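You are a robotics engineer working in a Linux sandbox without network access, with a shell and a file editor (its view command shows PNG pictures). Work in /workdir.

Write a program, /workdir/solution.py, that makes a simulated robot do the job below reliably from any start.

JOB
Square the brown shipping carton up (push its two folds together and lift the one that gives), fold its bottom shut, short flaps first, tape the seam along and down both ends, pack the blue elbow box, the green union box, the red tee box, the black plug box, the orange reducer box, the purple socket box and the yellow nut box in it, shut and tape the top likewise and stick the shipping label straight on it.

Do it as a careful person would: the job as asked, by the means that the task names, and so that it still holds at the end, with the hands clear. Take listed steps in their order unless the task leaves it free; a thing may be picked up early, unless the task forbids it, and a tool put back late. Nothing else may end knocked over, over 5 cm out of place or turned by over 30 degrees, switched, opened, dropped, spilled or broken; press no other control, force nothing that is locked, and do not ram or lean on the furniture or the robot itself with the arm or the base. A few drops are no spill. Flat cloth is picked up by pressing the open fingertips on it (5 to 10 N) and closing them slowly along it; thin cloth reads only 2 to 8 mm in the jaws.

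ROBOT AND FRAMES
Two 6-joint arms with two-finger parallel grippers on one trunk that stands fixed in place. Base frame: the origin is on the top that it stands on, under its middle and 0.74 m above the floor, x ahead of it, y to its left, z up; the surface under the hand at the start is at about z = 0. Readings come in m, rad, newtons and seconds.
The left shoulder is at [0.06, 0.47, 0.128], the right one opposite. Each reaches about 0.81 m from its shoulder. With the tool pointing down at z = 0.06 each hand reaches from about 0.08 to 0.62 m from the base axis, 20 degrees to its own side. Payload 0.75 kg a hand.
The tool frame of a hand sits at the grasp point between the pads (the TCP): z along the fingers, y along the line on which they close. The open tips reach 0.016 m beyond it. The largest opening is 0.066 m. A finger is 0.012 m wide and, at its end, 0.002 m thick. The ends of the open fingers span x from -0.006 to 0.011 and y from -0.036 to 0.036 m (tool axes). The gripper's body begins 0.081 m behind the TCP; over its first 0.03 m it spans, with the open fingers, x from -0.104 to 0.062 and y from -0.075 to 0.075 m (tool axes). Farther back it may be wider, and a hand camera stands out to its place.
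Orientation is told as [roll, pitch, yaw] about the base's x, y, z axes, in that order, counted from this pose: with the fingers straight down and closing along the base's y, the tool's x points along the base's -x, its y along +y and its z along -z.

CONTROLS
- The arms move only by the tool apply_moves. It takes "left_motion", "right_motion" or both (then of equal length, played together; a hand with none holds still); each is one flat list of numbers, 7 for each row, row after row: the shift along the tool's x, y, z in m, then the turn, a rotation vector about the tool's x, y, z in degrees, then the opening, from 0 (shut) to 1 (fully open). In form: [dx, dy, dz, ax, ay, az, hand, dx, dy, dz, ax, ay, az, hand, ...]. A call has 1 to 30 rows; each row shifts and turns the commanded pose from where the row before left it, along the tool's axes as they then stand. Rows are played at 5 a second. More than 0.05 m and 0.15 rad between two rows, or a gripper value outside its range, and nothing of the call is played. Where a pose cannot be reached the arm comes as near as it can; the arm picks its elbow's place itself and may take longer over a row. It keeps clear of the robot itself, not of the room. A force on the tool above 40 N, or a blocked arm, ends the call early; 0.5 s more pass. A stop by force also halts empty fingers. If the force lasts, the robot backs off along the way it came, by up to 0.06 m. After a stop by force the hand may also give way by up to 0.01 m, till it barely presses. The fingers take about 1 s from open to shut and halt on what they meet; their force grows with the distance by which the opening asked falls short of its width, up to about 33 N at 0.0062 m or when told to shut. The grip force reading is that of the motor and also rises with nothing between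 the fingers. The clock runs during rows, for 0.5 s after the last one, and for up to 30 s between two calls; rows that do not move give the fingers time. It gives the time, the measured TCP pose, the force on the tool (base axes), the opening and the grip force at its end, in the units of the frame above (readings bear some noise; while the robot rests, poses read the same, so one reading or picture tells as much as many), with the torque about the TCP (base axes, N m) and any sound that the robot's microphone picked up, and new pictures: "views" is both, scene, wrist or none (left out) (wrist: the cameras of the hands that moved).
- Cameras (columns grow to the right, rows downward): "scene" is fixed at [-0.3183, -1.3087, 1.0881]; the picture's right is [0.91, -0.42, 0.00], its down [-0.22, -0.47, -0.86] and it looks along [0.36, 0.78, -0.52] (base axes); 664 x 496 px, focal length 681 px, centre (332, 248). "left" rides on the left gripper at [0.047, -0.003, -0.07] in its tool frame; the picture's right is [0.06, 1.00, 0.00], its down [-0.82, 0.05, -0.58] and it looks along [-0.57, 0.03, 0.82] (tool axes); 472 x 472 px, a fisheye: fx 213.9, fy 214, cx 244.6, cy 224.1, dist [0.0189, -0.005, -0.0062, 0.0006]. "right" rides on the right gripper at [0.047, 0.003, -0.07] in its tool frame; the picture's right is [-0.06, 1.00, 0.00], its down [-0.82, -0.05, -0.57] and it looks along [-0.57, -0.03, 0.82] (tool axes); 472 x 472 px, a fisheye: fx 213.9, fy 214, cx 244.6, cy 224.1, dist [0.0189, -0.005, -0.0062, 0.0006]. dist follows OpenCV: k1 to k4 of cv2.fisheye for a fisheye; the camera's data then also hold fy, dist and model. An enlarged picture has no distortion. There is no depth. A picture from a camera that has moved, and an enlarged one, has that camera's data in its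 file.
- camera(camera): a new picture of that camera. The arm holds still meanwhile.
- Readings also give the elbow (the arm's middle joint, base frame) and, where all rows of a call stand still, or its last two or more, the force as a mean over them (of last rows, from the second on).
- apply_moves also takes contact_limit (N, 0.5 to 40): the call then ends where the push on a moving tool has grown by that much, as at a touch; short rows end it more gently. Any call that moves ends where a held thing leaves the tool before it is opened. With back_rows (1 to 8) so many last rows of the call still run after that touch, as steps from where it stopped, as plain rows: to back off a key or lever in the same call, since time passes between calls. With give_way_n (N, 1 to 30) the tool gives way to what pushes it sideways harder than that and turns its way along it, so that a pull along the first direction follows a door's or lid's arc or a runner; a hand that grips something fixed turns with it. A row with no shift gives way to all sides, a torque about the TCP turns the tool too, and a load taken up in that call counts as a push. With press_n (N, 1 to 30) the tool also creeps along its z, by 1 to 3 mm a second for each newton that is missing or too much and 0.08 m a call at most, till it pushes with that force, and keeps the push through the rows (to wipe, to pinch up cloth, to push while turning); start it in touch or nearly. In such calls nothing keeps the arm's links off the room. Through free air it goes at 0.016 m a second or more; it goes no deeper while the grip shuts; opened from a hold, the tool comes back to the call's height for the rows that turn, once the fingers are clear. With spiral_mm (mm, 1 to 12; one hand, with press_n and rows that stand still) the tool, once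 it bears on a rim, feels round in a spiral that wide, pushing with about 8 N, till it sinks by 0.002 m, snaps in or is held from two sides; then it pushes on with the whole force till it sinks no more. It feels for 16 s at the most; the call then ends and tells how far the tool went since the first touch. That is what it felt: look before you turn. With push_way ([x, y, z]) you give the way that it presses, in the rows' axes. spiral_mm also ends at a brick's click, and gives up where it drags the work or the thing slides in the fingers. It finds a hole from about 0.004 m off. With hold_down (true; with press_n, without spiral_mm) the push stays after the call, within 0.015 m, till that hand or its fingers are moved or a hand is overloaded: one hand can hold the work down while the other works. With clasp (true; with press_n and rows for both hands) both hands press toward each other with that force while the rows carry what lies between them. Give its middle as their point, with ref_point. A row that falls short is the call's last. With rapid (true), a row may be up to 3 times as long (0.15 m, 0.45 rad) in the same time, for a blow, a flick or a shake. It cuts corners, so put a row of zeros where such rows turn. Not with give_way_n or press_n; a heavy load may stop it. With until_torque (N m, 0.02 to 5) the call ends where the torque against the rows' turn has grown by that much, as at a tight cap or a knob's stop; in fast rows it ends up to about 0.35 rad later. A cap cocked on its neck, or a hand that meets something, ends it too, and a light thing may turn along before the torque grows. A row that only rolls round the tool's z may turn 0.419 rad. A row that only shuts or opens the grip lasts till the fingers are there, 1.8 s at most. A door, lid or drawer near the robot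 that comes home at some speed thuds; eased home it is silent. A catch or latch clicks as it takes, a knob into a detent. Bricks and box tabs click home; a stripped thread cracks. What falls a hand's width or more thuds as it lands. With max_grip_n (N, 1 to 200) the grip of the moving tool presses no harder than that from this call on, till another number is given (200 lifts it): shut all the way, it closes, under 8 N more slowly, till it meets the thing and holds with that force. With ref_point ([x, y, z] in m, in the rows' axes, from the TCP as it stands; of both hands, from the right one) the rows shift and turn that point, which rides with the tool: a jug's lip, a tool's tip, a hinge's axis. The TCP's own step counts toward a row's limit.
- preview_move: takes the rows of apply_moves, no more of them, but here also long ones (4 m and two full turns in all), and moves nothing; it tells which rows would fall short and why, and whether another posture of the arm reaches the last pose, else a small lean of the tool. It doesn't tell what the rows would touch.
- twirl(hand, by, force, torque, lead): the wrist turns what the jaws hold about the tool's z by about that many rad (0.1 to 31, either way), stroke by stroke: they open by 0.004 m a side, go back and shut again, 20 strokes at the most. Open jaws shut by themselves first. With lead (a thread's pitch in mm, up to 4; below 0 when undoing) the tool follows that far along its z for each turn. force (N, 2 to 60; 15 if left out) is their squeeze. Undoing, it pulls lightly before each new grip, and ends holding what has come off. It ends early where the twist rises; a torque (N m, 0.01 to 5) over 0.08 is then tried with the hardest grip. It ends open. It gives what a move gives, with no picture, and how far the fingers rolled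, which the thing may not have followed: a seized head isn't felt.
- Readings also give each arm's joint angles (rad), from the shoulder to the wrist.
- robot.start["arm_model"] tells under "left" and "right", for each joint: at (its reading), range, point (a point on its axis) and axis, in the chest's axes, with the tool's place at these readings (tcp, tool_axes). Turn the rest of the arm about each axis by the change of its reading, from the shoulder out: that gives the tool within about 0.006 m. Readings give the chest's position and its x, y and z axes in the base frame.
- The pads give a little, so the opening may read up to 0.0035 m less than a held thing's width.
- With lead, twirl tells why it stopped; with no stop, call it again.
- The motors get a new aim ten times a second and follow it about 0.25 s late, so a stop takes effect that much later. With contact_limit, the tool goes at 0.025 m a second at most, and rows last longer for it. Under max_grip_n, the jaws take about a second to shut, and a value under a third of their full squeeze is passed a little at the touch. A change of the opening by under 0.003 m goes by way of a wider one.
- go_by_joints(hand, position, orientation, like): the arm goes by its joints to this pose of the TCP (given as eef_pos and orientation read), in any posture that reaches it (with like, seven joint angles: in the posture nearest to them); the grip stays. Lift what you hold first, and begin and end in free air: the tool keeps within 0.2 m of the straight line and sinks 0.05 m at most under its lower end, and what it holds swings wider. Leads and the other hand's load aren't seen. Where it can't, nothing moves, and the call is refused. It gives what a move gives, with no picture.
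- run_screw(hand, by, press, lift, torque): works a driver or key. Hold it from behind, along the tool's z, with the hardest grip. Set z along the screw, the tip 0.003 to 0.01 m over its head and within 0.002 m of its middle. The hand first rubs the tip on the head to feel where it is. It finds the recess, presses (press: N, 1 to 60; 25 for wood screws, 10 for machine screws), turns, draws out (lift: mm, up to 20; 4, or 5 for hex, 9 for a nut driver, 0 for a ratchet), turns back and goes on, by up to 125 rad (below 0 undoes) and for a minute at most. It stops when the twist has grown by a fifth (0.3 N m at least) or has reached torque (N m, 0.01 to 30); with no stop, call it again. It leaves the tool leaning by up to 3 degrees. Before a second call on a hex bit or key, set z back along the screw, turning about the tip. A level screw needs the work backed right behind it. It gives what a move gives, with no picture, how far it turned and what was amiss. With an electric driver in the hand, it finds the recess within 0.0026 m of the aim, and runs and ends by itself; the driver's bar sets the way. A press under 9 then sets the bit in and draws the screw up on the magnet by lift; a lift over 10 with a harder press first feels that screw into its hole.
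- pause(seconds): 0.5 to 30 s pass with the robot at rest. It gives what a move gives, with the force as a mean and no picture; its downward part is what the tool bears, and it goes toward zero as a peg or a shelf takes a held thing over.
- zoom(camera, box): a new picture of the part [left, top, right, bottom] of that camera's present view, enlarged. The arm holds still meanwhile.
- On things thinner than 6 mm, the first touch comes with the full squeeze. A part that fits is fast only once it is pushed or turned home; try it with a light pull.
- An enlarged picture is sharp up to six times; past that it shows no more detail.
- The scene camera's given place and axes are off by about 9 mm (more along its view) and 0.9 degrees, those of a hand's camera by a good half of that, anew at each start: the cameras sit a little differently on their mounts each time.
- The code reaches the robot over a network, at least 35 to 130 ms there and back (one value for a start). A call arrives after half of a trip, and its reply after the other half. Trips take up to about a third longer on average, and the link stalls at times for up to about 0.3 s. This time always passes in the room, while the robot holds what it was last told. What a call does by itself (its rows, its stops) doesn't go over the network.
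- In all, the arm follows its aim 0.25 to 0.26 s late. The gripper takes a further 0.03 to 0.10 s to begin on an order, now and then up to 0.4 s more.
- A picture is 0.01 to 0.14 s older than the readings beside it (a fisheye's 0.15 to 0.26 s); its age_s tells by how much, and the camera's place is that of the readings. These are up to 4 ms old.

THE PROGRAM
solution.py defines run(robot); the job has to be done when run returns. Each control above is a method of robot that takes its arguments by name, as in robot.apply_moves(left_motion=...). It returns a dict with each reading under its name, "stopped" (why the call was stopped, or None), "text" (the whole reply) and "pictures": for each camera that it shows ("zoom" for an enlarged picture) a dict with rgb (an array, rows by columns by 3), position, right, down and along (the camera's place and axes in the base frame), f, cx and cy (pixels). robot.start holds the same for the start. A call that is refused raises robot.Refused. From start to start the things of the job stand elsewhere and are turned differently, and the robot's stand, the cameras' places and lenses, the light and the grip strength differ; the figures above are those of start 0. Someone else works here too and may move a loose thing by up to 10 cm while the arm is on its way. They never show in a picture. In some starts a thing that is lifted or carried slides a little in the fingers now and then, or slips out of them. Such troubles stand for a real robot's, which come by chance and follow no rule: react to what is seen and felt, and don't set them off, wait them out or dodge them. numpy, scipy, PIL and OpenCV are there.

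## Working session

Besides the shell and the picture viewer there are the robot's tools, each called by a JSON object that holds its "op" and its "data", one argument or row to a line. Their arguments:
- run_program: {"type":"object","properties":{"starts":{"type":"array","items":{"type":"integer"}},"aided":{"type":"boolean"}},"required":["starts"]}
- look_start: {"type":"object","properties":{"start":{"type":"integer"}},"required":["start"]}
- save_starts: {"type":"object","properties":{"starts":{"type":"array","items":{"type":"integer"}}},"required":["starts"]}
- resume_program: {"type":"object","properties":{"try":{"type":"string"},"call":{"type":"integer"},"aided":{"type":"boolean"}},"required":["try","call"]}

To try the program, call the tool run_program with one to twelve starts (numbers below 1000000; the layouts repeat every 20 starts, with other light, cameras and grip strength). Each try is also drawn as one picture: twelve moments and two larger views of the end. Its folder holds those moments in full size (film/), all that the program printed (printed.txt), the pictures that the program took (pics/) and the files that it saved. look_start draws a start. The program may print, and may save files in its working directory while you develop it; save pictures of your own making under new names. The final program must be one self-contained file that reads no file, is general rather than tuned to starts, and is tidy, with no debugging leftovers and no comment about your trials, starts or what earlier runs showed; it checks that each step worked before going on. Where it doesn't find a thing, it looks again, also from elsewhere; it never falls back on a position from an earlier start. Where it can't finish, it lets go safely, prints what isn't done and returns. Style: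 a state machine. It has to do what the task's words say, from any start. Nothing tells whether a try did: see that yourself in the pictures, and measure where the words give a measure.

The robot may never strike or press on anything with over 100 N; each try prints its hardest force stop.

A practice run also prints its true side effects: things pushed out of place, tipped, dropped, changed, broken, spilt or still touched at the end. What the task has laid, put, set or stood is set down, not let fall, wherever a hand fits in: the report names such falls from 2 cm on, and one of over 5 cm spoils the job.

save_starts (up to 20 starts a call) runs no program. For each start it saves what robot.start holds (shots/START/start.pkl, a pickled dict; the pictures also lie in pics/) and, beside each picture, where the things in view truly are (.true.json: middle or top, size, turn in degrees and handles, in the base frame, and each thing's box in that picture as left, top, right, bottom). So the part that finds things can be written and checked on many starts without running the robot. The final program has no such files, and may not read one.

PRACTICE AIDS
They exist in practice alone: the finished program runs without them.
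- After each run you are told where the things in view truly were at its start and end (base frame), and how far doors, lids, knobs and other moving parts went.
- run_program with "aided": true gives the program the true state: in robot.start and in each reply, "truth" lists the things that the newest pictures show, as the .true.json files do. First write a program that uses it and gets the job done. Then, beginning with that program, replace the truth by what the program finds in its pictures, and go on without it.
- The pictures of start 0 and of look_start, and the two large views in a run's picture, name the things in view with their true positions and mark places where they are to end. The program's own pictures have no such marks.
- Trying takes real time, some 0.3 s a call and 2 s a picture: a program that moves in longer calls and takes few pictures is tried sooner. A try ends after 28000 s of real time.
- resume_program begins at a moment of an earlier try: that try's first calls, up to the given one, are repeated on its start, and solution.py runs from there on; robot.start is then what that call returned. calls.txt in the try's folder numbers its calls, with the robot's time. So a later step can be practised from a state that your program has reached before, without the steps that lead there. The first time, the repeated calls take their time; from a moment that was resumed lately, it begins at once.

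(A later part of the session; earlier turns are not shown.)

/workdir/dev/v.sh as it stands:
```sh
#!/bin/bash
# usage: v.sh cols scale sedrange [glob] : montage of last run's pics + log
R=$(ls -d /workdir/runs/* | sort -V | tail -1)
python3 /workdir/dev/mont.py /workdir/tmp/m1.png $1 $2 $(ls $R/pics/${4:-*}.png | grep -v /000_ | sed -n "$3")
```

View /workdir/tmp/m1.png

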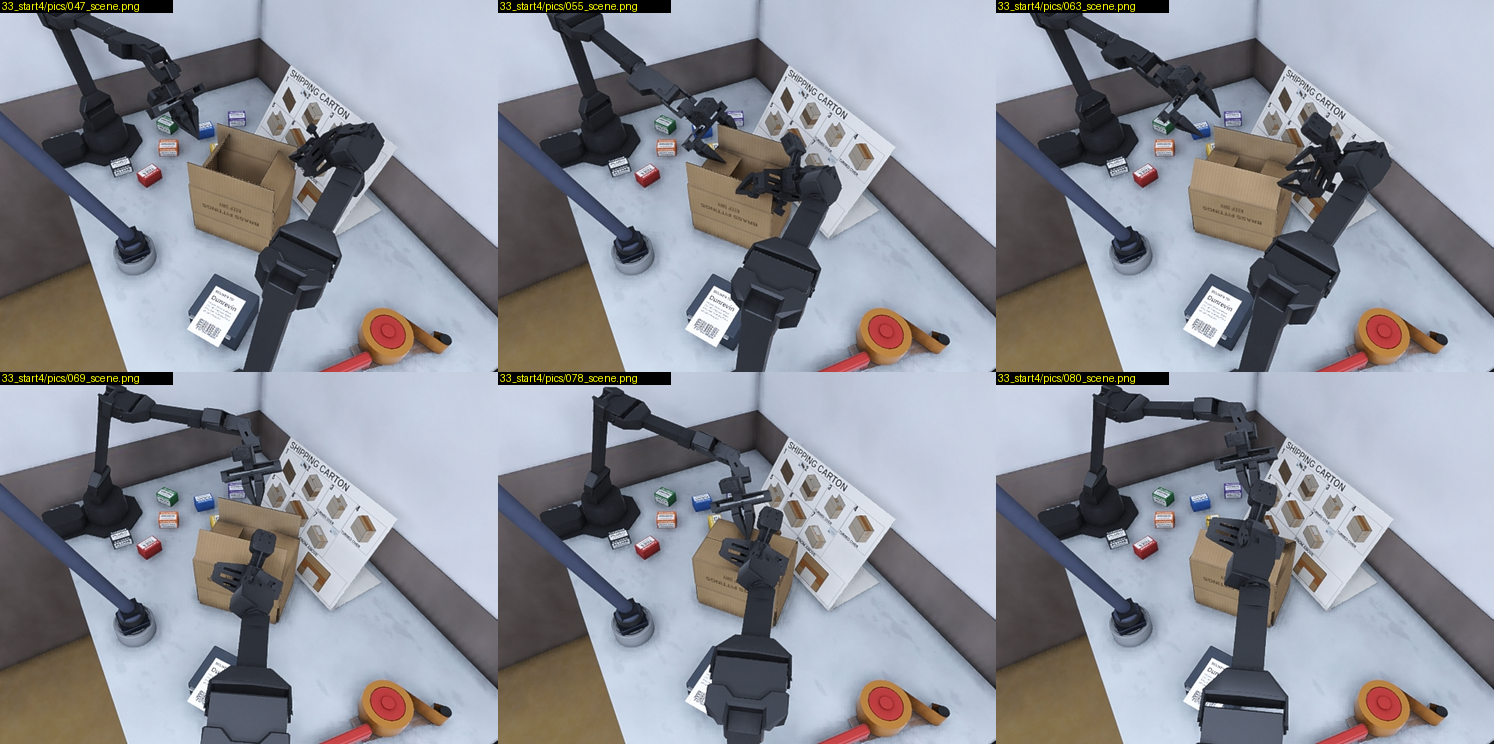

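```bash
cd /workdir; ls dev; wc -l dev/*.py
```

```text
a1.py
a2.py
a3.py
base.py
cartlib.py
e1.py
e10.py
e11.py
e12.py
e13.py
e14.py
e15.py
e16.py
e2.py
e3.py
e4.py
e5.py
e6.py
e7.py
e8.py
e9.py
gunlib.py
l.sh
mock.py
mont.py
top.py
v.sh
   19 dev/a1.py
   59 dev/a2.py
   29 dev/a3.py
  172 dev/base.py
  155 dev/cartlib.py
   29 dev/e1.py
   19 dev/e10.py
   27 dev/e11.py
   26 dev/e12.py
   25 dev/e13.py
   14 dev/e14.py
    7 dev/e15.py
    3 dev/e16.py
   28 dev/e2.py
   29 dev/e3.py
   14 dev/e4.py
   16 dev/e5.py
   20 dev/e6.py
   13 dev/e7.py
   16 dev/e8.py
   12 dev/e9.py
   31 dev/gunlib.py
   22 dev/mock.py
   17 dev/mont.py
   25 dev/top.py
  827 total
```

```bash
cd /workdir; cat dev/base.py; cat dev/cartlib.py
```

```text
import numpy as np, cv2, pickle, json
from scipy.spatial.transform import Rotation as Rot
np.set_printoptions(precision=4,suppress=True,linewidth=200)
R0=np.diag([-1.,1.,-1.])
def rpy2R(o): return Rot.from_euler('xyz',o).as_matrix()@R0
def R2rpy(R): return Rot.from_matrix(R@R0.T).as_euler('xyz')
def rv(v): return Rot.from_rotvec(np.asarray(v,float)).as_matrix()
def rlog(R): return Rot.from_matrix(R).as_rotvec()
def unit(v): v=np.asarray(v,float); return v/np.linalg.norm(v)
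def frame(z,y):
    z=unit(z); y=np.asarray(y,float); y=unit(y-z*(y@z)); return np.column_stack([np.cross(y,z),y,z])
def Rz(a): return rv([0,0,a])
def Ry(a): return rv([0,a,0])
def Rx(a): return rv([a,0,0])
D=np.pi/180
class Bot:
    def __init__(s,robot):
        s.r=robot; s.last=robot.start
        s.cmd={h:[*s.pose(h),min(1,robot.start[h+'_width']/0.066)] for h in('left','right')}
    def pose(s,h): return np.array(s.last[h+'_eef_pos']),rpy2R(s.last[h+'_orientation'])
    def rows(s,h,way):
        p,R,g=s.cmd[h]; out=[]
        for q,Q,gg in way:
            out.append([*(R.T@(q-p)),*np.degrees(rlog(R.T@Q)),gg]); p,R=q,Q
        return out
    def line(s,a,b,n):
        w=rlog(a[1].T@b[1])
        return [(a[0]+(b[0]-a[0])*k/n,a[1]@rv(w*k/n),b[2]) for k in range(1,n+1)]
    def play(s,ways,**kw):
        n=len(next(iter(ways.values())))
        for i in range(0,n,30):
            a={h+'_motion':[float(x) for r in s.rows(h,w[i:i+30]) for x in r] for h,w in ways.items()}
            s.last=s.r.apply_moves(views='none',**a,**kw)
            for h,w in ways.items(): s.cmd[h]=list(w[i:i+30][-1])
            if s.last['stopped']:
                print('STOP',s.last['stopped']); 
                for h in ways: s.cmd[h][:2]=s.pose(h)
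                break
        return s.last
    def go(s,step=0.03,turn=0.12,kw={},**t):
        T={}
        for h,v in t.items():
            c=s.cmd[h]; v=list(v)+[None]*(3-len(v))
            T[h]=[c[0] if v[0] is None else np.asarray(v[0],float),c[1] if v[1] is None else v[1],c[2] if v[2] is None else v[2]]
        n=max(max(int(np.ceil(np.linalg.norm(T[h][0]-s.cmd[h][0])/step)),int(np.ceil(np.linalg.norm(rlog(s.cmd[h][1].T@T[h][1]))/turn)),1) for h in T)
        return s.play({h:s.line(s.cmd[h],T[h],n) for h in T},**kw)
    def show(s,h,tag=''):
        p,R=s.pose(h); c=s.cmd[h]
        print(tag,h,'t',s.last['time_s'],'p',p,'err mm',((p-c[0])*1000).round(1),'rot',np.degrees(rlog(R@c[1].T)).round(1),'F',s.last[h+'_contact_force'],'w',s.last[h+'_width'],'gf',s.last[h+'_grasp_force'],'q',s.last[h+'_joint angles'])
    def truth(s,rep=None):
        rep=rep or s.last
        t=rep.get('truth') or []
        if isinstance(t,dict): t=t.get('things',t)
        return {x['name']:x for x in t}
def project(c,P):
    P=np.atleast_2d(P)-c['position']; x=P@c['right']; y=P@c['down']; z=P@c['along']
    if c.get('model')=='fisheye':
        r=np.hypot(x,y)+1e-12; t=np.arctan2(r,z); k=c['dist']; td=t*(1+k[0]*t**2+k[1]*t**4+k[2]*t**6+k[3]*t**8)
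        return np.column_stack([c['cx']+c['f']*td*x/r,c['cy']+c['fy']*td*y/r])
    return np.column_stack([c['cx']+c['f']*x/z,c['cy']+c['f']*y/z])
def zoom_at(b,camname,cam,P,half):
    u=project(cam,P)[0]; H,W=cam['rgb'].shape[:2]
    d=np.linalg.norm(np.asarray(P)-cam['position']); r=cam['f']*half/d; rw=r*W/H
    box=[max(0,u[0]-rw),max(0,u[1]-r),min(W,u[0]+rw),min(H,u[1]+r)]
    return b.r.zoom(camera=camname,box=[int(round(x)) for x in box])['pictures']['zoom']
UP,FORE,HAND=np.hypot(0.0596,0.3),0.3,0.1997
BEND=np.arctan2(0.0596,0.3)
SIDE={'left':1,'right':-1}
LO=np.array([-3.054,-1.815,0.035,-3.054,-1.832,-3.054]); HI=np.array([3.054,1.2217,3.106,3.054,2.199,3.054])
def shoulder(h): return np.array([0.06,0.47*SIDE[h],0.128])
def q_read(h,q7):
    q=np.array(q7,float)[[0,1,3,4,5,6]]
    if h=='left': q[[0,3,5]]*=-1
    return q
def q_write(h,q):
    q=np.array(q,float)
    if h=='left': q[[0,3,5]]*=-1
    return [q[0],q[1],0.0,q[2],q[3],q[4],q[5]]
def fk(h,q,full=False):
    S=shoulder(h); R1=Rz(q[0]); R2=R1@Ry(q[1]); E=S+R2@np.array([0.0596,0,0.3]); R3=R2@Ry(q[2]); W=E+R3[:,2]*FORE
    R4=R3@Rz(q[3]); R5=R4@Ry(q[4]); R=R5@Rz(q[5]); p=W+R[:,2]*HAND
    if full: return p,R,[S,S,E,W,W,W],[R1[:,2],R2[:,1],R3[:,1],R4[:,2],R5[:,1],R[:,2]]
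    return p,R
def ik(h,p,R,near=None):
    W=np.asarray(p)-R[:,2]*HAND-shoulder(h); r=np.hypot(W[0],W[1]); d=np.hypot(r,W[2])
    if d>UP+FORE-0.002 or d<0.05: return None
    q0=np.arctan2(W[1],W[0]); e=np.arccos((d*d-UP*UP-FORE*FORE)/(2*UP*FORE))
    q1=np.arctan2(r,W[2])-np.arctan2(FORE*np.sin(e),UP+FORE*np.cos(e))-BEND; q2=e+BEND
    M=(Rz(q0)@Ry(q1+q2)).T@R
    a=np.arctan2(M[1,2],M[0,2]); b=np.arccos(np.clip(M[2,2],-1,1)); c=np.arctan2(M[2,1],-M[2,0])
    wrap=lambda x:(x+np.pi)%(2*np.pi)-np.pi
    S=[np.array([q0,q1,q2,a,b,c]),np.array([q0,q1,q2,wrap(a+np.pi),-b,wrap(c+np.pi)])]
    if near is None: return S[0]
    return min(S,key=lambda q:np.abs(q-near).sum())
def margin(q): return -1 if q is None else min((q-LO).min(),(HI-q).min(),0.04+3*(0.12+(0.32*np.sin(q[1])-0.02)*max(0,-np.sin(q[0]))))
def _check(s,ways):
    for h,w in ways.items():
        q=q_read(h,s.last[h+'_joint angles'])
        for k,(p,R,g) in enumerate(w):
            n=ik(h,p,R,q)
            if margin(n)<0.01 or np.abs(n-q).max()>1.2: print('IK PROBLEM',h,k,p,n,q); raise RuntimeError('ik')
            q=n
_play=Bot.play
def _p(s,ways,**kw): _check(s,ways); return _play(s,ways,**kw)
Bot.play=_p
def _jump(s,h,p,R,like=None):
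    q=ik(h,p,R,like); assert margin(q)>0,(h,p,q)
    s.last=s.r.go_by_joints(hand=h,position=[float(x) for x in p],orientation=[float(x) for x in R2rpy(R)],like=[float(x) for x in q_write(h,q)])
    s.cmd[h][:2]=np.array(p,float),R
    if s.last['stopped']: print('STOP',s.last['stopped'])
Bot.jump=_jump
def _state(s,tag='',cam='scene',short=True):
    r=s.r.camera(camera=cam); T=s.truth(r)
    c=T.get('brown shipping carton')
    print(tag,'t=%.1f'%s.last['time_s'],c and (c['centre'],c['yaw'],c['tilt']),T.get('brown shipping carton inside',{}).get('top'),{n[22:].replace(' flap','').replace('bottom','B').replace('top','T').replace('wall','W'):t['now'] for n,t in T.items() if 'now' in t})
    return T
Bot.state=_state
Z=np.array([0,0,1.])
def torques(h,q):
    p,R,pts,ax=fk(h,q,True); S,E,W=pts[0],pts[2],pts[3]
    ms=[(0.8,(S+E)/2,1),(0.7,(E+W)/2,2),(0.9,W+R@np.array([-0.01,0,0.08]),5)]
    return np.array([sum(np.cross(c-pts[j],[0,0,-9.81*m])@ax[j] for m,c,l in ms if l>=j) for j in range(6)])
def lag(h,q,way):
    t=torques(h,q)
    pos=np.array([-4,-4.3+t[1],-6.5+0.83*t[2],-5,-5.5+6*t[4],-4.5]); neg=np.array([4,11.1+4.7*t[1],1.2+3.8*t[2],5,5.8+6*t[4],4.2])
    return (pos*(1+way)+neg*(1-way))/2000
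class Bot2(Bot):
    def __init__(s,robot):
        Bot.__init__(s,robot); s.des={h:list(s.cmd[h]) for h in SIDE}
        s.q={h:ik(h,*s.pose(h),q_read(h,s.last[h+'_joint angles'])) for h in SIDE}; s.way={h:np.zeros(6) for h in SIDE}
        s.log=open('log.txt','w'); s.sc=robot.start['pictures'].get('scene')
    def say(s,*a): print(*a,file=s.log,flush=True)
    def mv(s,step=0.025,turn=0.1,kw={},**t):
        N=max(len(w) for w in t.values()); out={h:[] for h in t}
        for i in range(N):
            T={}
            for h,w in t.items():
                c=s.des[h]; v=list(w[i]) if i<len(w) else []; v+=[None]*(3-len(v))
                T[h]=[c[0] if v[0] is None else np.asarray(v[0],float),c[1] if v[1] is None else v[1],c[2] if v[2] is None else v[2]]
            n=max(max(int(np.ceil(np.linalg.norm(T[h][0]-s.des[h][0])/step-1e-6)),int(np.ceil(np.linalg.norm(rlog(s.des[h][1].T@T[h][1]))/turn-1e-6)),1) for h in T)
            for h in T:
                for p,R,g in s.line(s.des[h],T[h],n):
                    q=ik(h,p,R,s.q[h])
                    if margin(q)<0.04: raise RuntimeError(f'ik {h} {p} {q}')
                    s.way[h]=np.clip(s.way[h]+(q-s.q[h])/0.002,-1,1); s.q[h]=q
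                    out[h].append((*fk(h,q-lag(h,q,s.way[h])),g))
                s.des[h]=T[h]
        r=s.play(out,**kw)
        if r['stopped']: s.resync()
        return r
    def hop(s,h,p,R,like=None):
        q=ik(h,p,R,like); assert margin(q)>0.04,(h,p,q)
        s.way[h]=np.clip((q-s.q[h])/0.002,-1,1); s.q[h]=q
        s.jump(h,*fk(h,q-lag(h,q,s.way[h])),q); s.des[h][:2]=np.array(p,float),R
        if s.last['stopped']: s.resync()
    def resync(s):
        for h in SIDE: s.cmd[h][:2]=s.pose(h); s.des[h][:2]=s.pose(h); s.q[h]=ik(h,*s.pose(h),s.q[h]); s.way[h][:]=0
    def err(s,h): return s.pose(h)[0]-s.des[h][0]
    def sh(s,tag=''):
        s.say(tag,' | '.join('%s e%s F%s w%.1f'%(h[0],(s.err(h)*1000).round(),np.round(s.last[h+'_contact_force']),s.last[h+'_width']*1000) for h in SIDE))
    def st(s,tag='',cam='scene'):
        r=s.r.camera(camera=cam); T=s.truth(r); c=T.get('brown shipping carton')
        s.say(tag,'#%s'%s.r._n,c and (c['centre'],c['yaw'],c['tilt']),' '.join('%s=%d'%(n[22:].replace(' flap','').replace('bottom','B').replace('top','T').replace('wall','W').replace(' ',''),t['now']) for n,t in sorted(T.items()) if 'now' in t))
        s.T=T; return T
    def zm(s,P,half): return zoom_at(s,'scene',s.sc,P,half)
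def tipR(lean_dir,lean,ydir):
    return frame(-Z*np.cos(lean)+unit(lean_dir)*np.sin(lean),ydir)
def tip(P,R): return P-R[:,2]*0.016
def _brief(s,tag=''):
    T=s.truth(); c=T.get('brown shipping carton')
    s.say(tag,'t%.1f'%s.last['time_s'],' '.join('%s e%s F%s'%(h[0],(s.err(h)*1000).round().astype(int),np.round(s.last[h+'_contact_force']).astype(int)) for h in SIDE),c and (c['centre'],c['yaw'],c['tilt']),[t['now'] for n,t in sorted(T.items()) if n.endswith('wall')][-1:])
Bot2.br=_brief
import os,copy
from scipy.optimize import least_squares
PRE='brown shipping carton'
def corners(a):
    d=np.array([np.cos(a),0,np.sin(a)]); A=np.array([-0.11,0,0.002]); B=-A*[1,0,-1]
    return A,B,B+0.15*d,A+0.15*d
def cmodel(a):
    A,B,C,Dd=corners(a); v=np.array([0,1.,0]); M={}
    for n,(p,q,h) in dict(front=(A,B,.0505),right=(B,C,.047),back=(C,Dd,.0505),left=(Dd,A,.047)).items():
        t=unit(q-p); out=np.array([t[2],0,-t[0]]); m=(p+q)/2+0.002*out
        M[f' {n} top flap','pivot']=m+h*v; M[f' {n} bottom flap','pivot']=m-h*v; M[f' {n} wall','centre']=m
    M['','centre']=np.zeros(3); M[' inside','top']=np.array([0,-0.044,0.077])
    M[' right wall','pivot']=B; M[' left wall','pivot']=Dd; M[' back wall','pivot']=C
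    return M
class Carton:
    def __init__(s,b): s.b=b; s.R=None; s.a=2*D; s.flap={}
    def true(s,look=None):
        T=s.b.truth(s.b.r.camera(camera=look)) if look else s.b.truth()
        for n,t in T.items():
            if n.endswith('wall'): s.a=(180-t['now'] if 'back' in n else t['now'])*D
            if n.endswith('flap'): s.flap[n[22:-5]]=t['now']
        M=cmodel(s.a); L=[(m,np.array(T[PRE+n][k])) for (n,k),m in M.items() if PRE+n in T]
        if s.R is None: s.R=Rz(T[PRE]['yaw']*D); s.p=np.array(T[PRE]['centre'])
        if len(L)<2: return s
        X,Y=np.array([l[0] for l in L]),np.array([l[1] for l in L])
        def res(w):
            R=rv(w[:3])@s.R; e=[*((X@R.T+w[3:]-Y).ravel()/0.0007),*w[:3]]
            if PRE in T: c=T[PRE]; e+=[(np.degrees(np.arccos(np.clip(R[2,2],-1,1)))-c['tilt'])/0.5*(c['tilt']>3),np.hypot(R[0,0],R[1,0])*np.sin(np.arctan2(R[1,0],R[0,0])-c['yaw']*D)/0.006]
            return e
        r=least_squares(res,np.r_[0,0,0,s.p]); s.R=rv(r.x[:3])@s.R; s.p=r.x[3:]; s.fit=(len(L),round(float(np.abs(r.fun).max()),1)); return s
    def w(s,P): return s.p+s.R@P
    def cs(s): return [s.w(c) for c in corners(s.a)]
    def mid(s): return np.mean(s.cs(),0)
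    def log(s,tag='',look=None):
        s.true(look); b=s.b; T=b.truth()
        b.say(tag,'#%d'%b.r._n,'mid',(s.mid()*1000).round().astype(int),'u%.0f/%.0f'%(np.degrees(np.arctan2(s.R[1,0],s.R[0,0])),np.degrees(np.arcsin(s.R[2,0]))),'v',s.R[:,1].round(2),'a%.0f'%(s.a/D),' '.join('%s%s%d'%(n[22],n.split()[4][0].upper(),t['now']) for n,t in sorted(T.items()) if n.endswith('flap') and abs(t['now'])>1.5),'|',' '.join('%s%s F%s'%(h[0],(b.err(h)*1000).round().astype(int),np.round(b.last[h+'_contact_force']).astype(int)) for h in SIDE),b.last['stopped'] or '')
def save(b,c,name,**more):
    n=b.r._n+getattr(b,'base',0); more['n']=n-1; pickle.dump((b.cmd,b.des,b.q,b.way,b.sc,{k:v for k,v in c.__dict__.items() if k!='b'},more),open(name+'.pkl','wb')); b.say('SAVED',name,n-1)
def load(b,c,path):
    b.cmd,b.des,b.q,b.way,b.sc,d,more=pickle.load(open('/workdir/runs/'+path+'.pkl','rb')); c.__dict__.update(d); b.base=more.get('n',29); return more
FLIP=np.diag([-1.,-1,1])
def best(h,poses):
    out=[]
    for F in (np.eye(3),FLIP):
        for w in (0,1):
            q=ik(h,poses[0][0],poses[0][1]@F)
            if q is None: continue
            if w: q=ik(h,poses[0][0],poses[0][1]@F,q+[0,0,0,np.pi*(1 if q[3]<0 else -1),-2*q[4],np.pi*(1 if q[5]<0 else -1)])
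            q0=q; m=9
            for p,R in poses:
                n=ik(h,p,R@F,q)
                if n is None or np.abs(n-q).max()>1.5: m=-9; break
                q=n; m=min(m,margin(q),abs(q[4])+0.1)
            out.append((m,F,q0))
    return max(out,key=lambda t:t[0])
def aim(az,pitch): return np.array([np.cos(az*D)*np.cos(pitch*D),np.sin(az*D)*np.cos(pitch*D),-np.sin(pitch*D)])
def square(b,c):
    c.true('scene'); u=c.R[:,0]*[1,1,0]; A,B,C,_=[p*[1,1,0] for p in c.cs()]
    RL,RR=tipR(u,35*D,-u),tipR(-u,35*D,-u)
    b.mv(left=[(None,None,0)],right=[(None,None,0)])
    b.hop('left',tip(A-0.015*u+0.08*Z,RL),RL); b.hop('right',tip(C+0.025*u+0.08*Z,RR),RR)
    b.mv(left=[(tip(A-0.012*u+0.02*Z,RL),),(tip(A-0.012*u-0.002*Z,RL),)],right=[(tip(C+0.03*u+0.02*Z,RR),),(tip(C+0.03*u-0.005*Z,RR),)])
    z0=b.err('right')[2]-0.005
    for hz in (0.007,0.009,0.005):
        b.mv(right=[(tip(C+0.03*u+0.025*Z,RR),),(tip(C+0.03*u+(z0+hz)*Z,RR),)])
        for d,z in ((-0.005,0),(-0.015,0.0),(-0.02,0.015),(-0.026,0.025),(-0.032,0.035),(-0.04,0.045)):
            b.mv(right=[(tip(C+d*u+(z0+hz+z)*Z,RR),)],step=0.005)
            if c.true().a>8*D: break
        if c.a>8*D: break
        b.mv(right=[(tip(C-0.01*u+(z0+hz)*Z,RR),),(tip(C+0.03*u+(z0+hz)*Z,RR),)],step=0.01)
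    c.log('pop'); B=c.cs()[1]*[1,1,0]
    arc=lambda a,r=0.14:(tip(B+r*(np.cos(a*D)*u+np.sin(a*D)*Z),RR),)
    b.mv(right=[arc(a) for a in (30,45,60,75,80)],step=0.01); c.log('up')
    return u,B,RL,RR,arc
def standup(b,c,az=-61,to=(0.295,0.0,0)):
    u,v=c.R[:,0],c.R[:,1]; A,B,C,Dd=c.cs(); G=Dd+0.085*u-0.095*v+0.002*Z
    z=unit(unit(u+v)*np.cos(8*D)-Z*np.sin(8*D)); R=frame(z,Z); Rf=frame(unit(u+v),Z)
    m=(A+C)/2; E=m*[1,1,0]+0.127*v; g=G-E; d=az*D-np.arctan2(u[1],u[0])
    E1=np.array(to)-Rz(d)@v*m[2]
    path=[(G-0.07*z,R),(G,R)]
    for k in range(1,10):
        t=k/9; Q=Rz(d*t)@rv(-u*t*np.pi/2); Rk=R@rv(rlog(R.T@Rf)*min(1,t*3))
        path.append((E+(E1-E)*t+0.02*Z+Q@g,Q@Rk))
    m,F,q=best('left',path); b.say('margin',m,F[0,0],q); path=[(p,R@F) for p,R in path]
    b.mv(left=[(None,None,0.8)])
    b.hop('left',path[0][0]+0.09*Z,path[0][1],q); c.log('hop'); b.mv(left=path[:2]); c.log('in')
    b.mv(left=[(None,None,0),(None,None,0)]); c.log('pinch %.4f'%b.last['left_width']); assert b.last['left_width']>0.001
    b.mv(left=path[2:]); c.log('hang','scene')
    p,R=path[-1]; b.mv(left=[(p-0.022*Z,)],step=0.01); c.log('down')
    b.mv(left=[(None,None,0.7),(None,None,0.7),(p-0.07*R[:,2]+0.03*Z,)]); c.log('stands','scene')
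class End:
    def __init__(s,m,e1,h,zh,pitch=40,side=1):
        k=1 if h=='left' else -1; s.s=k*e1; s.w=side*np.cross(Z,s.s); s.O=m*[1,1,0]-0.112*s.s-0.077*s.w+zh*Z; s.F=np.eye(3); s.p=pitch*D; s.yaw=0
    def P(s,x): return s.O+x[0]*s.s+x[1]*s.w+x[2]*Z
    def pose(s,x,psi,g,which=1):
        z=s.s*np.cos(s.p)-Z*np.sin(s.p); n=s.s*np.sin(s.p)+Z*np.cos(s.p); y=-s.w*np.cos(psi*D)+n*np.sin(psi*D); z,y=Rz(s.yaw*D)@z,Rz(s.yaw*D)@y
        return (s.P(x)-0.016*z+which*y*(g/2+0.0015),frame(z,y)@s.F,g/0.066)
def arcpt(f,r,off): return r*np.sin(f*D)-off*np.cos(f*D),r*np.cos(f*D)+off*np.sin(f*D)
def hinge(c,n,end=-1):
    A,B,C,Dd=c.cs(); p,q,h=dict(front=(A,B,.0505),right=(B,C,.047),back=(C,Dd,.0505),left=(Dd,A,.047))[n]
    t=unit(q-p); m=(p+q)/2+end*h*c.R[:,1]; i=np.cross(Z,t); i=unit(i*np.sign(i@(c.mid()-m)))
    return m,i,t
def fpt(H,f,r,off=0.004): return H[0]+r*(np.sin(f*D)*H[1]+np.cos(f*D)*Z)+off*(-np.cos(f*D)*H[1]+np.sin(f*D)*Z)
def yawto(b,c,name,az,to,h='left'):
    H=hinge(c,name); c0=c.mid()*[1,1,0]; d=(az*D-np.arctan2(c.R[1,0],c.R[0,0])+np.pi)%(2*np.pi)-np.pi
    P=fpt(H,c.flap.get(name+' bottom',0)*0,0.052,0); R=frame(-Z,H[1]); path=[]
    for t in np.linspace(0,1,8): Q=Rz(d*t); path.append((c0+(np.array(to)-c0)*t+Q@(P-c0),Q@R))
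    m,F,q=best(h,path); path=[(p,R@F) for p,R in path]
    b.mv(**{h:[(None,None,0.6)]}); b.hop(h,P+0.07*Z,path[0][1],q)
    b.mv(**{h:[path[0],(None,None,0),(None,None,0)]+[(p+0.006*Z,R) for p,R in path]+[path[-1],(None,None,0.6),(None,None,0.6),(path[-1][0]+0.07*Z,)]}); c.log('yawed','scene')
def overfold(b,c,u,B,RL,top=49):
    T0=b.pose('left')[0]+0.016*RL[:,2]; r=(B-T0)@u
    def L(t): return (tip(T0+r*(1-np.cos(t*D))*u+r*np.sin(t*D)*Z,RL),)
    b.mv(left=[L(t) for t in np.linspace(5,top,10)],step=0.012); b.last=b.r.pause(seconds=25); c.log('over')
    b.mv(left=[L(t) for t in np.linspace(top,0,10)],step=0.012)
    b.mv(right=[(b.des['right'][0]+0.08*u,)],left=[(b.des['left'][0]-0.03*u+0.08*Z,),(b.des['left'][0]+0.03*u+0.23*Z,)],step=0.025); c.log('free','scene')
def pass1(b,c,zh=0.174,e=0.012):
    m=c.mid(); e1=unit(c.R[:,0]*[1,1,0]); E={h:End(m,e1,h,zh,45) for h in SIDE}; E['right'].yaw=-10; E['left'].yaw=-20; E['left'].p=50*D
    def short(h,f,off=0.005,up=0): s,z=arcpt(f,0.058,off); return E[h].pose((s,0.077-e,z+up),0,0.0)
    b.mv(left=[(None,None,0)],right=[(None,None,0)])
    for h in SIDE:
        mg,E[h].F,q=best(h,[p[:2] for p in [short(h,0,0.025,0.025),short(h,0),short(h,90)]]); b.say(h,mg); b.hop(h,*short(h,0,0.025,0.025)[:2],q)
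    b.mv(**{h:[short(h,0,0.025)] for h in SIDE})
    for fs in ((0,15,30),(45,60),(75,92)):
        b.mv(**{h:[short(h,f) for f in fs] for h in SIDE},step=0.01); c.log(fs[-1],'scene' if fs[-1]==92 else None)
    b.mv(**{h:[short(h,f) for f in (70,45)]+[short(h,10,0.01,0.02)] for h in SIDE},step=0.015); c.log('back')
def straddle(b,c,zh=0.174):
    m=c.mid(); e1=unit(c.R[:,0]*[1,1,0]); E={h:End(m,e1,h,zh,38,-1) for h in SIDE}; G=0.066; PS={'left':22,'right':52}; W={'left':0.046,'right':0.028}
    def short(h,f,off=0.004,dw=0): s,z=arcpt(f,0.055,off); return E[h].pose((s,W[h]+dw,z),PS[h],G)
    sB=0.055+0.069*np.sin(52*D)*np.sin(38*D)
    def long_(h,f,psi,g,r=0.044): w,z=arcpt(f,r,0.003); return E[h].pose((sB,w,z+0.0037),psi,g,-1)
    for h in SIDE:
        pre=E[h].pose((-0.01,W[h],0.062),PS[h],G)
        mg,E[h].F,q=best(h,[p[:2] for p in [pre,short(h,95)]]); b.say(h,mg,E[h].F[0,0])
        b.mv(**{h:[(None,None,1)]}); b.hop(h,*E[h].pose((-0.01,W[h],0.062),PS[h],G)[:2],q)
    b.mv(**{h:[short(h,f) for f in (35,50,65,80,97)] for h in SIDE},step=0.01); c.log('down','scene')
    b.mv(**{h:[short(h,97,dw=0.026)] for h in SIDE},step=0.006); c.log('dw')
    b.mv(right=[short('right',97,dw=0.044)],step=0.006); c.log('R44')
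    for f,psi,g in ((58,25,0.055),(75,5,0.05),(95,-10,0.05)):
        b.mv(right=[long_('right',f,psi,g)],step=0.01); c.log('R%d'%f)
    b.mv(left=[short('left',97,dw=0.005),E['left'].pose((0.005,0.046,0.075),22,G)],right=[long_('right',60,0,0.05),E['right'].pose((0.0,0.01,0.09),0,0.05,-1)],step=0.015); c.log('off','scene')
def longs(b,c,zh=0.1777):
    m=c.mid()*[1,1,0]; e1=unit(c.R[:,0]*[1,1,0]); e2=np.cross(Z,e1); W={'left':-e2,'right':e2}
    R={h:frame(unit(W[h]+0.6*e1*SIDE[h])*np.cos(42*D)-Z*np.sin(42*D),e1) for h in SIDE}
    at=lambda h,w,z:(tip(m+(w-0.077)*W[h]+(zh+z)*Z,R[h]),R[h],0)
    lf=lambda h,f,off=0.003:at(h,*arcpt(f,0.055,off))
    b.mv(left=[(None,None,0)],right=[(None,None,0)])
    for h in SIDE:
        mg,F,q=best(h,[at(h,-0.03,0.1)[:2],lf(h,90)[:2]]); R[h]=R[h]@F; b.say(mg); b.hop(h,*at(h,-0.03,0.1)[:2],q)
    b.mv(left=[at('left',-0.03,0.055),lf('left',0,0.006)],right=[at('right',-0.03,-0.015),at('right',-0.001,-0.015)],step=0.015); c.log('brace','scene')
    for fs in ((15,30),(45,60),(75,90)):
        b.mv(left=[lf('left',f) for f in fs],step=0.008); c.log(fs[-1])
    b.mv(right=[at('right',-0.025,-0.015),at('right',-0.02,0.05)]+[lf('right',f) for f in (30,45,60,75,90)],step=0.012); c.log('both')
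    b.mv(**{h:[lf(h,100)] for h in SIDE}); b.last=b.r.pause(seconds=15); c.log('press','scene')
    b.mv(**{h:[lf(h,70),lf(h,45),at(h,0.01,0.1)] for h in SIDE},step=0.015); c.log('off','scene')
```

```bash
cd /workdir; cat dev/gunlib.py; cat dev/e15.py; cat dev/e16.py; cat dev/mock.py; cat dev/l.sh
```

```text
ROLLER=np.array([0.1415,-0.0495,0]); GRIP=np.array([-0.05,-0.017,0])
def gunpose(g,Gexp):
    from scipy.optimize import least_squares
    h=np.array(g['handles'][0])-g['centre']
    def res(w):
        G=rv(w)@Gexp
        ext=np.abs(G[2])@np.array(g['size'])
        return [*((G@[-0.093,-0.017,0]-h)/0.0005),(np.degrees(np.arccos(G[2,2]))-g['tilt'])/0.3,(ext-(g['foot_top_z'][1]-g['foot_top_z'][0]))/0.0005,
            np.hypot(G[0,0],G[1,0])*np.sin(np.arctan2(G[1,0],G[0,0])-g['yaw']*D)/0.005,*(w/0.3)]
    return np.array(g['centre']),rv(least_squares(res,np.zeros(3)).x)@Gexp
class Gun:
    def __init__(s,b): s.b=b; s.Rt=R0.copy(); s.t=R0.T@(ROLLER-GRIP)
    def true(s):
        g=s.b.truth().get('red tape gun'); p,R=s.b.pose('right')
        c,G=gunpose(g,R@s.Rt); return c+G@ROLLER,G
    def learn(s):
        P,G=s.true(); p,R=s.b.pose('right'); s.Rt=R.T@G; s.t=R.T@(P-p)
    def at(s,P,G):
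        R=G@s.Rt.T; return (np.asarray(P)-R@s.t,R)
    def log(s,tag,U):
        b=s.b
        try: P,G=s.true(); x=(P.round(4),np.degrees(rlog(G@U.T)).round(1))
        except Exception: x=None
        b.say(tag,'#%d'%b.r._n,x,(b.err('right')*1000).round(),b.last['right_width'],b.last['right_contact_force'],[l for l in b.last['text'].split('\n') if 'sound' in l or 'hear' in l],[n for n in b.truth() if 'tape' in n and 'gun' not in n])
    def pick(s,yawfix=-5):
        b=s.b; g=b.truth(b.r.camera(camera='scene'))['red tape gun']; G=Rz((g['yaw']+yawfix)*D); c=np.array([*g['centre'][:2],0.029])
        R=G@R0; P=c+Rz(g['yaw']*D)@GRIP
        b.hop('right',P+0.1*Z,R)
        b.mv(right=[(P+0.05*Z,R,0.7),(P,R,0.7),(P,R,0),(P,R,0)])
        b.mv(right=[(P+0.03*Z,R),(P+0.1*Z,Rx(35*D)@Ry(10*D)@R)],step=0.02)
U=np.column_stack([-Z,[1,0,0],[0,-1,0]])
def run(robot):
    b=Bot2(robot); c=Carton(b)
    u,B,RL,RR,arc=square(b,c); overfold(b,c,u,B,RL)
    b.hop('right',np.array([0.3,-0.33,0.25]),R0)
    standup(b,c); save(b,c,'up')
    pass1(b,c); save(b,c,'short')
    straddle(b,c); save(b,c,'shut')
def run(robot):
    b=Bot2(robot); c=Carton(b); load(b,c,'032_start4/short'); c.log('','scene')
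    straddle(b,c); longs(b,c); save(b,c,'long')
import pickle,sys,os
os.chdir('/workdir/tmp')
src=open('/workdir/solution.py').read(); exec(src)
class Mock:
    def __init__(s):
        s.start=pickle.load(open('/workdir/shots/4/start.pkl','rb')); s.s=dict(s.start); s.s['truth']=[]; s.s['stopped']=None; s.s['text']=''; s._n=0
    def set(s,h,p,R,like=None):
        q=ik(h,p,R,q_read(h,like or s.s[h+'_joint angles'])); s.s[h+'_eef_pos']=list(p); s.s[h+'_orientation']=list(R2rpy(R)); s.s[h+'_joint angles']=q_write(h,q)
    def apply_moves(s,**k):
        for h in SIDE:
            m=k.get(h+'_motion')
            for r in np.reshape(m or [],(-1,7)):
                p,R=np.array(s.s[h+'_eef_pos']),rpy2R(s.s[h+'_orientation']); s.set(h,p+R@r[:3],R@rv(r[3:6]*D))
        s._n+=1; return dict(s.s)
    def go_by_joints(s,hand,position,orientation,like): s.set(hand,np.array(position),rpy2R(orientation),like); return dict(s.s)
    def camera(s,**k): return dict(s.s)
    pause=camera
def standing(b,m,az,a=90,up=-1):
    c=Carton(b); u=aim(az,0); v=Z*up; c.R=np.column_stack([u,v,np.cross(u,v)]); c.a=a*D; c.p=np.zeros(3); c.p=np.array(m)-c.mid(); return c
Carton.true=lambda s,look=None:s
Carton.log=lambda s,*a:None
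Bot2.say=lambda s,*a:print(*a)
#!/bin/bash
# l.sh cols scale sedrange [glob]: last run's log + montage
R=$(ls -d /workdir/runs/* | sort -V | tail -1); basename $R; sed 's/array//g' $R/log.txt | cut -c1-${W:-190}; /workdir/dev/v.sh ${1:-4} ${2:-0.7} ${3:-1,20p} "$4" 2>/dev/null
```

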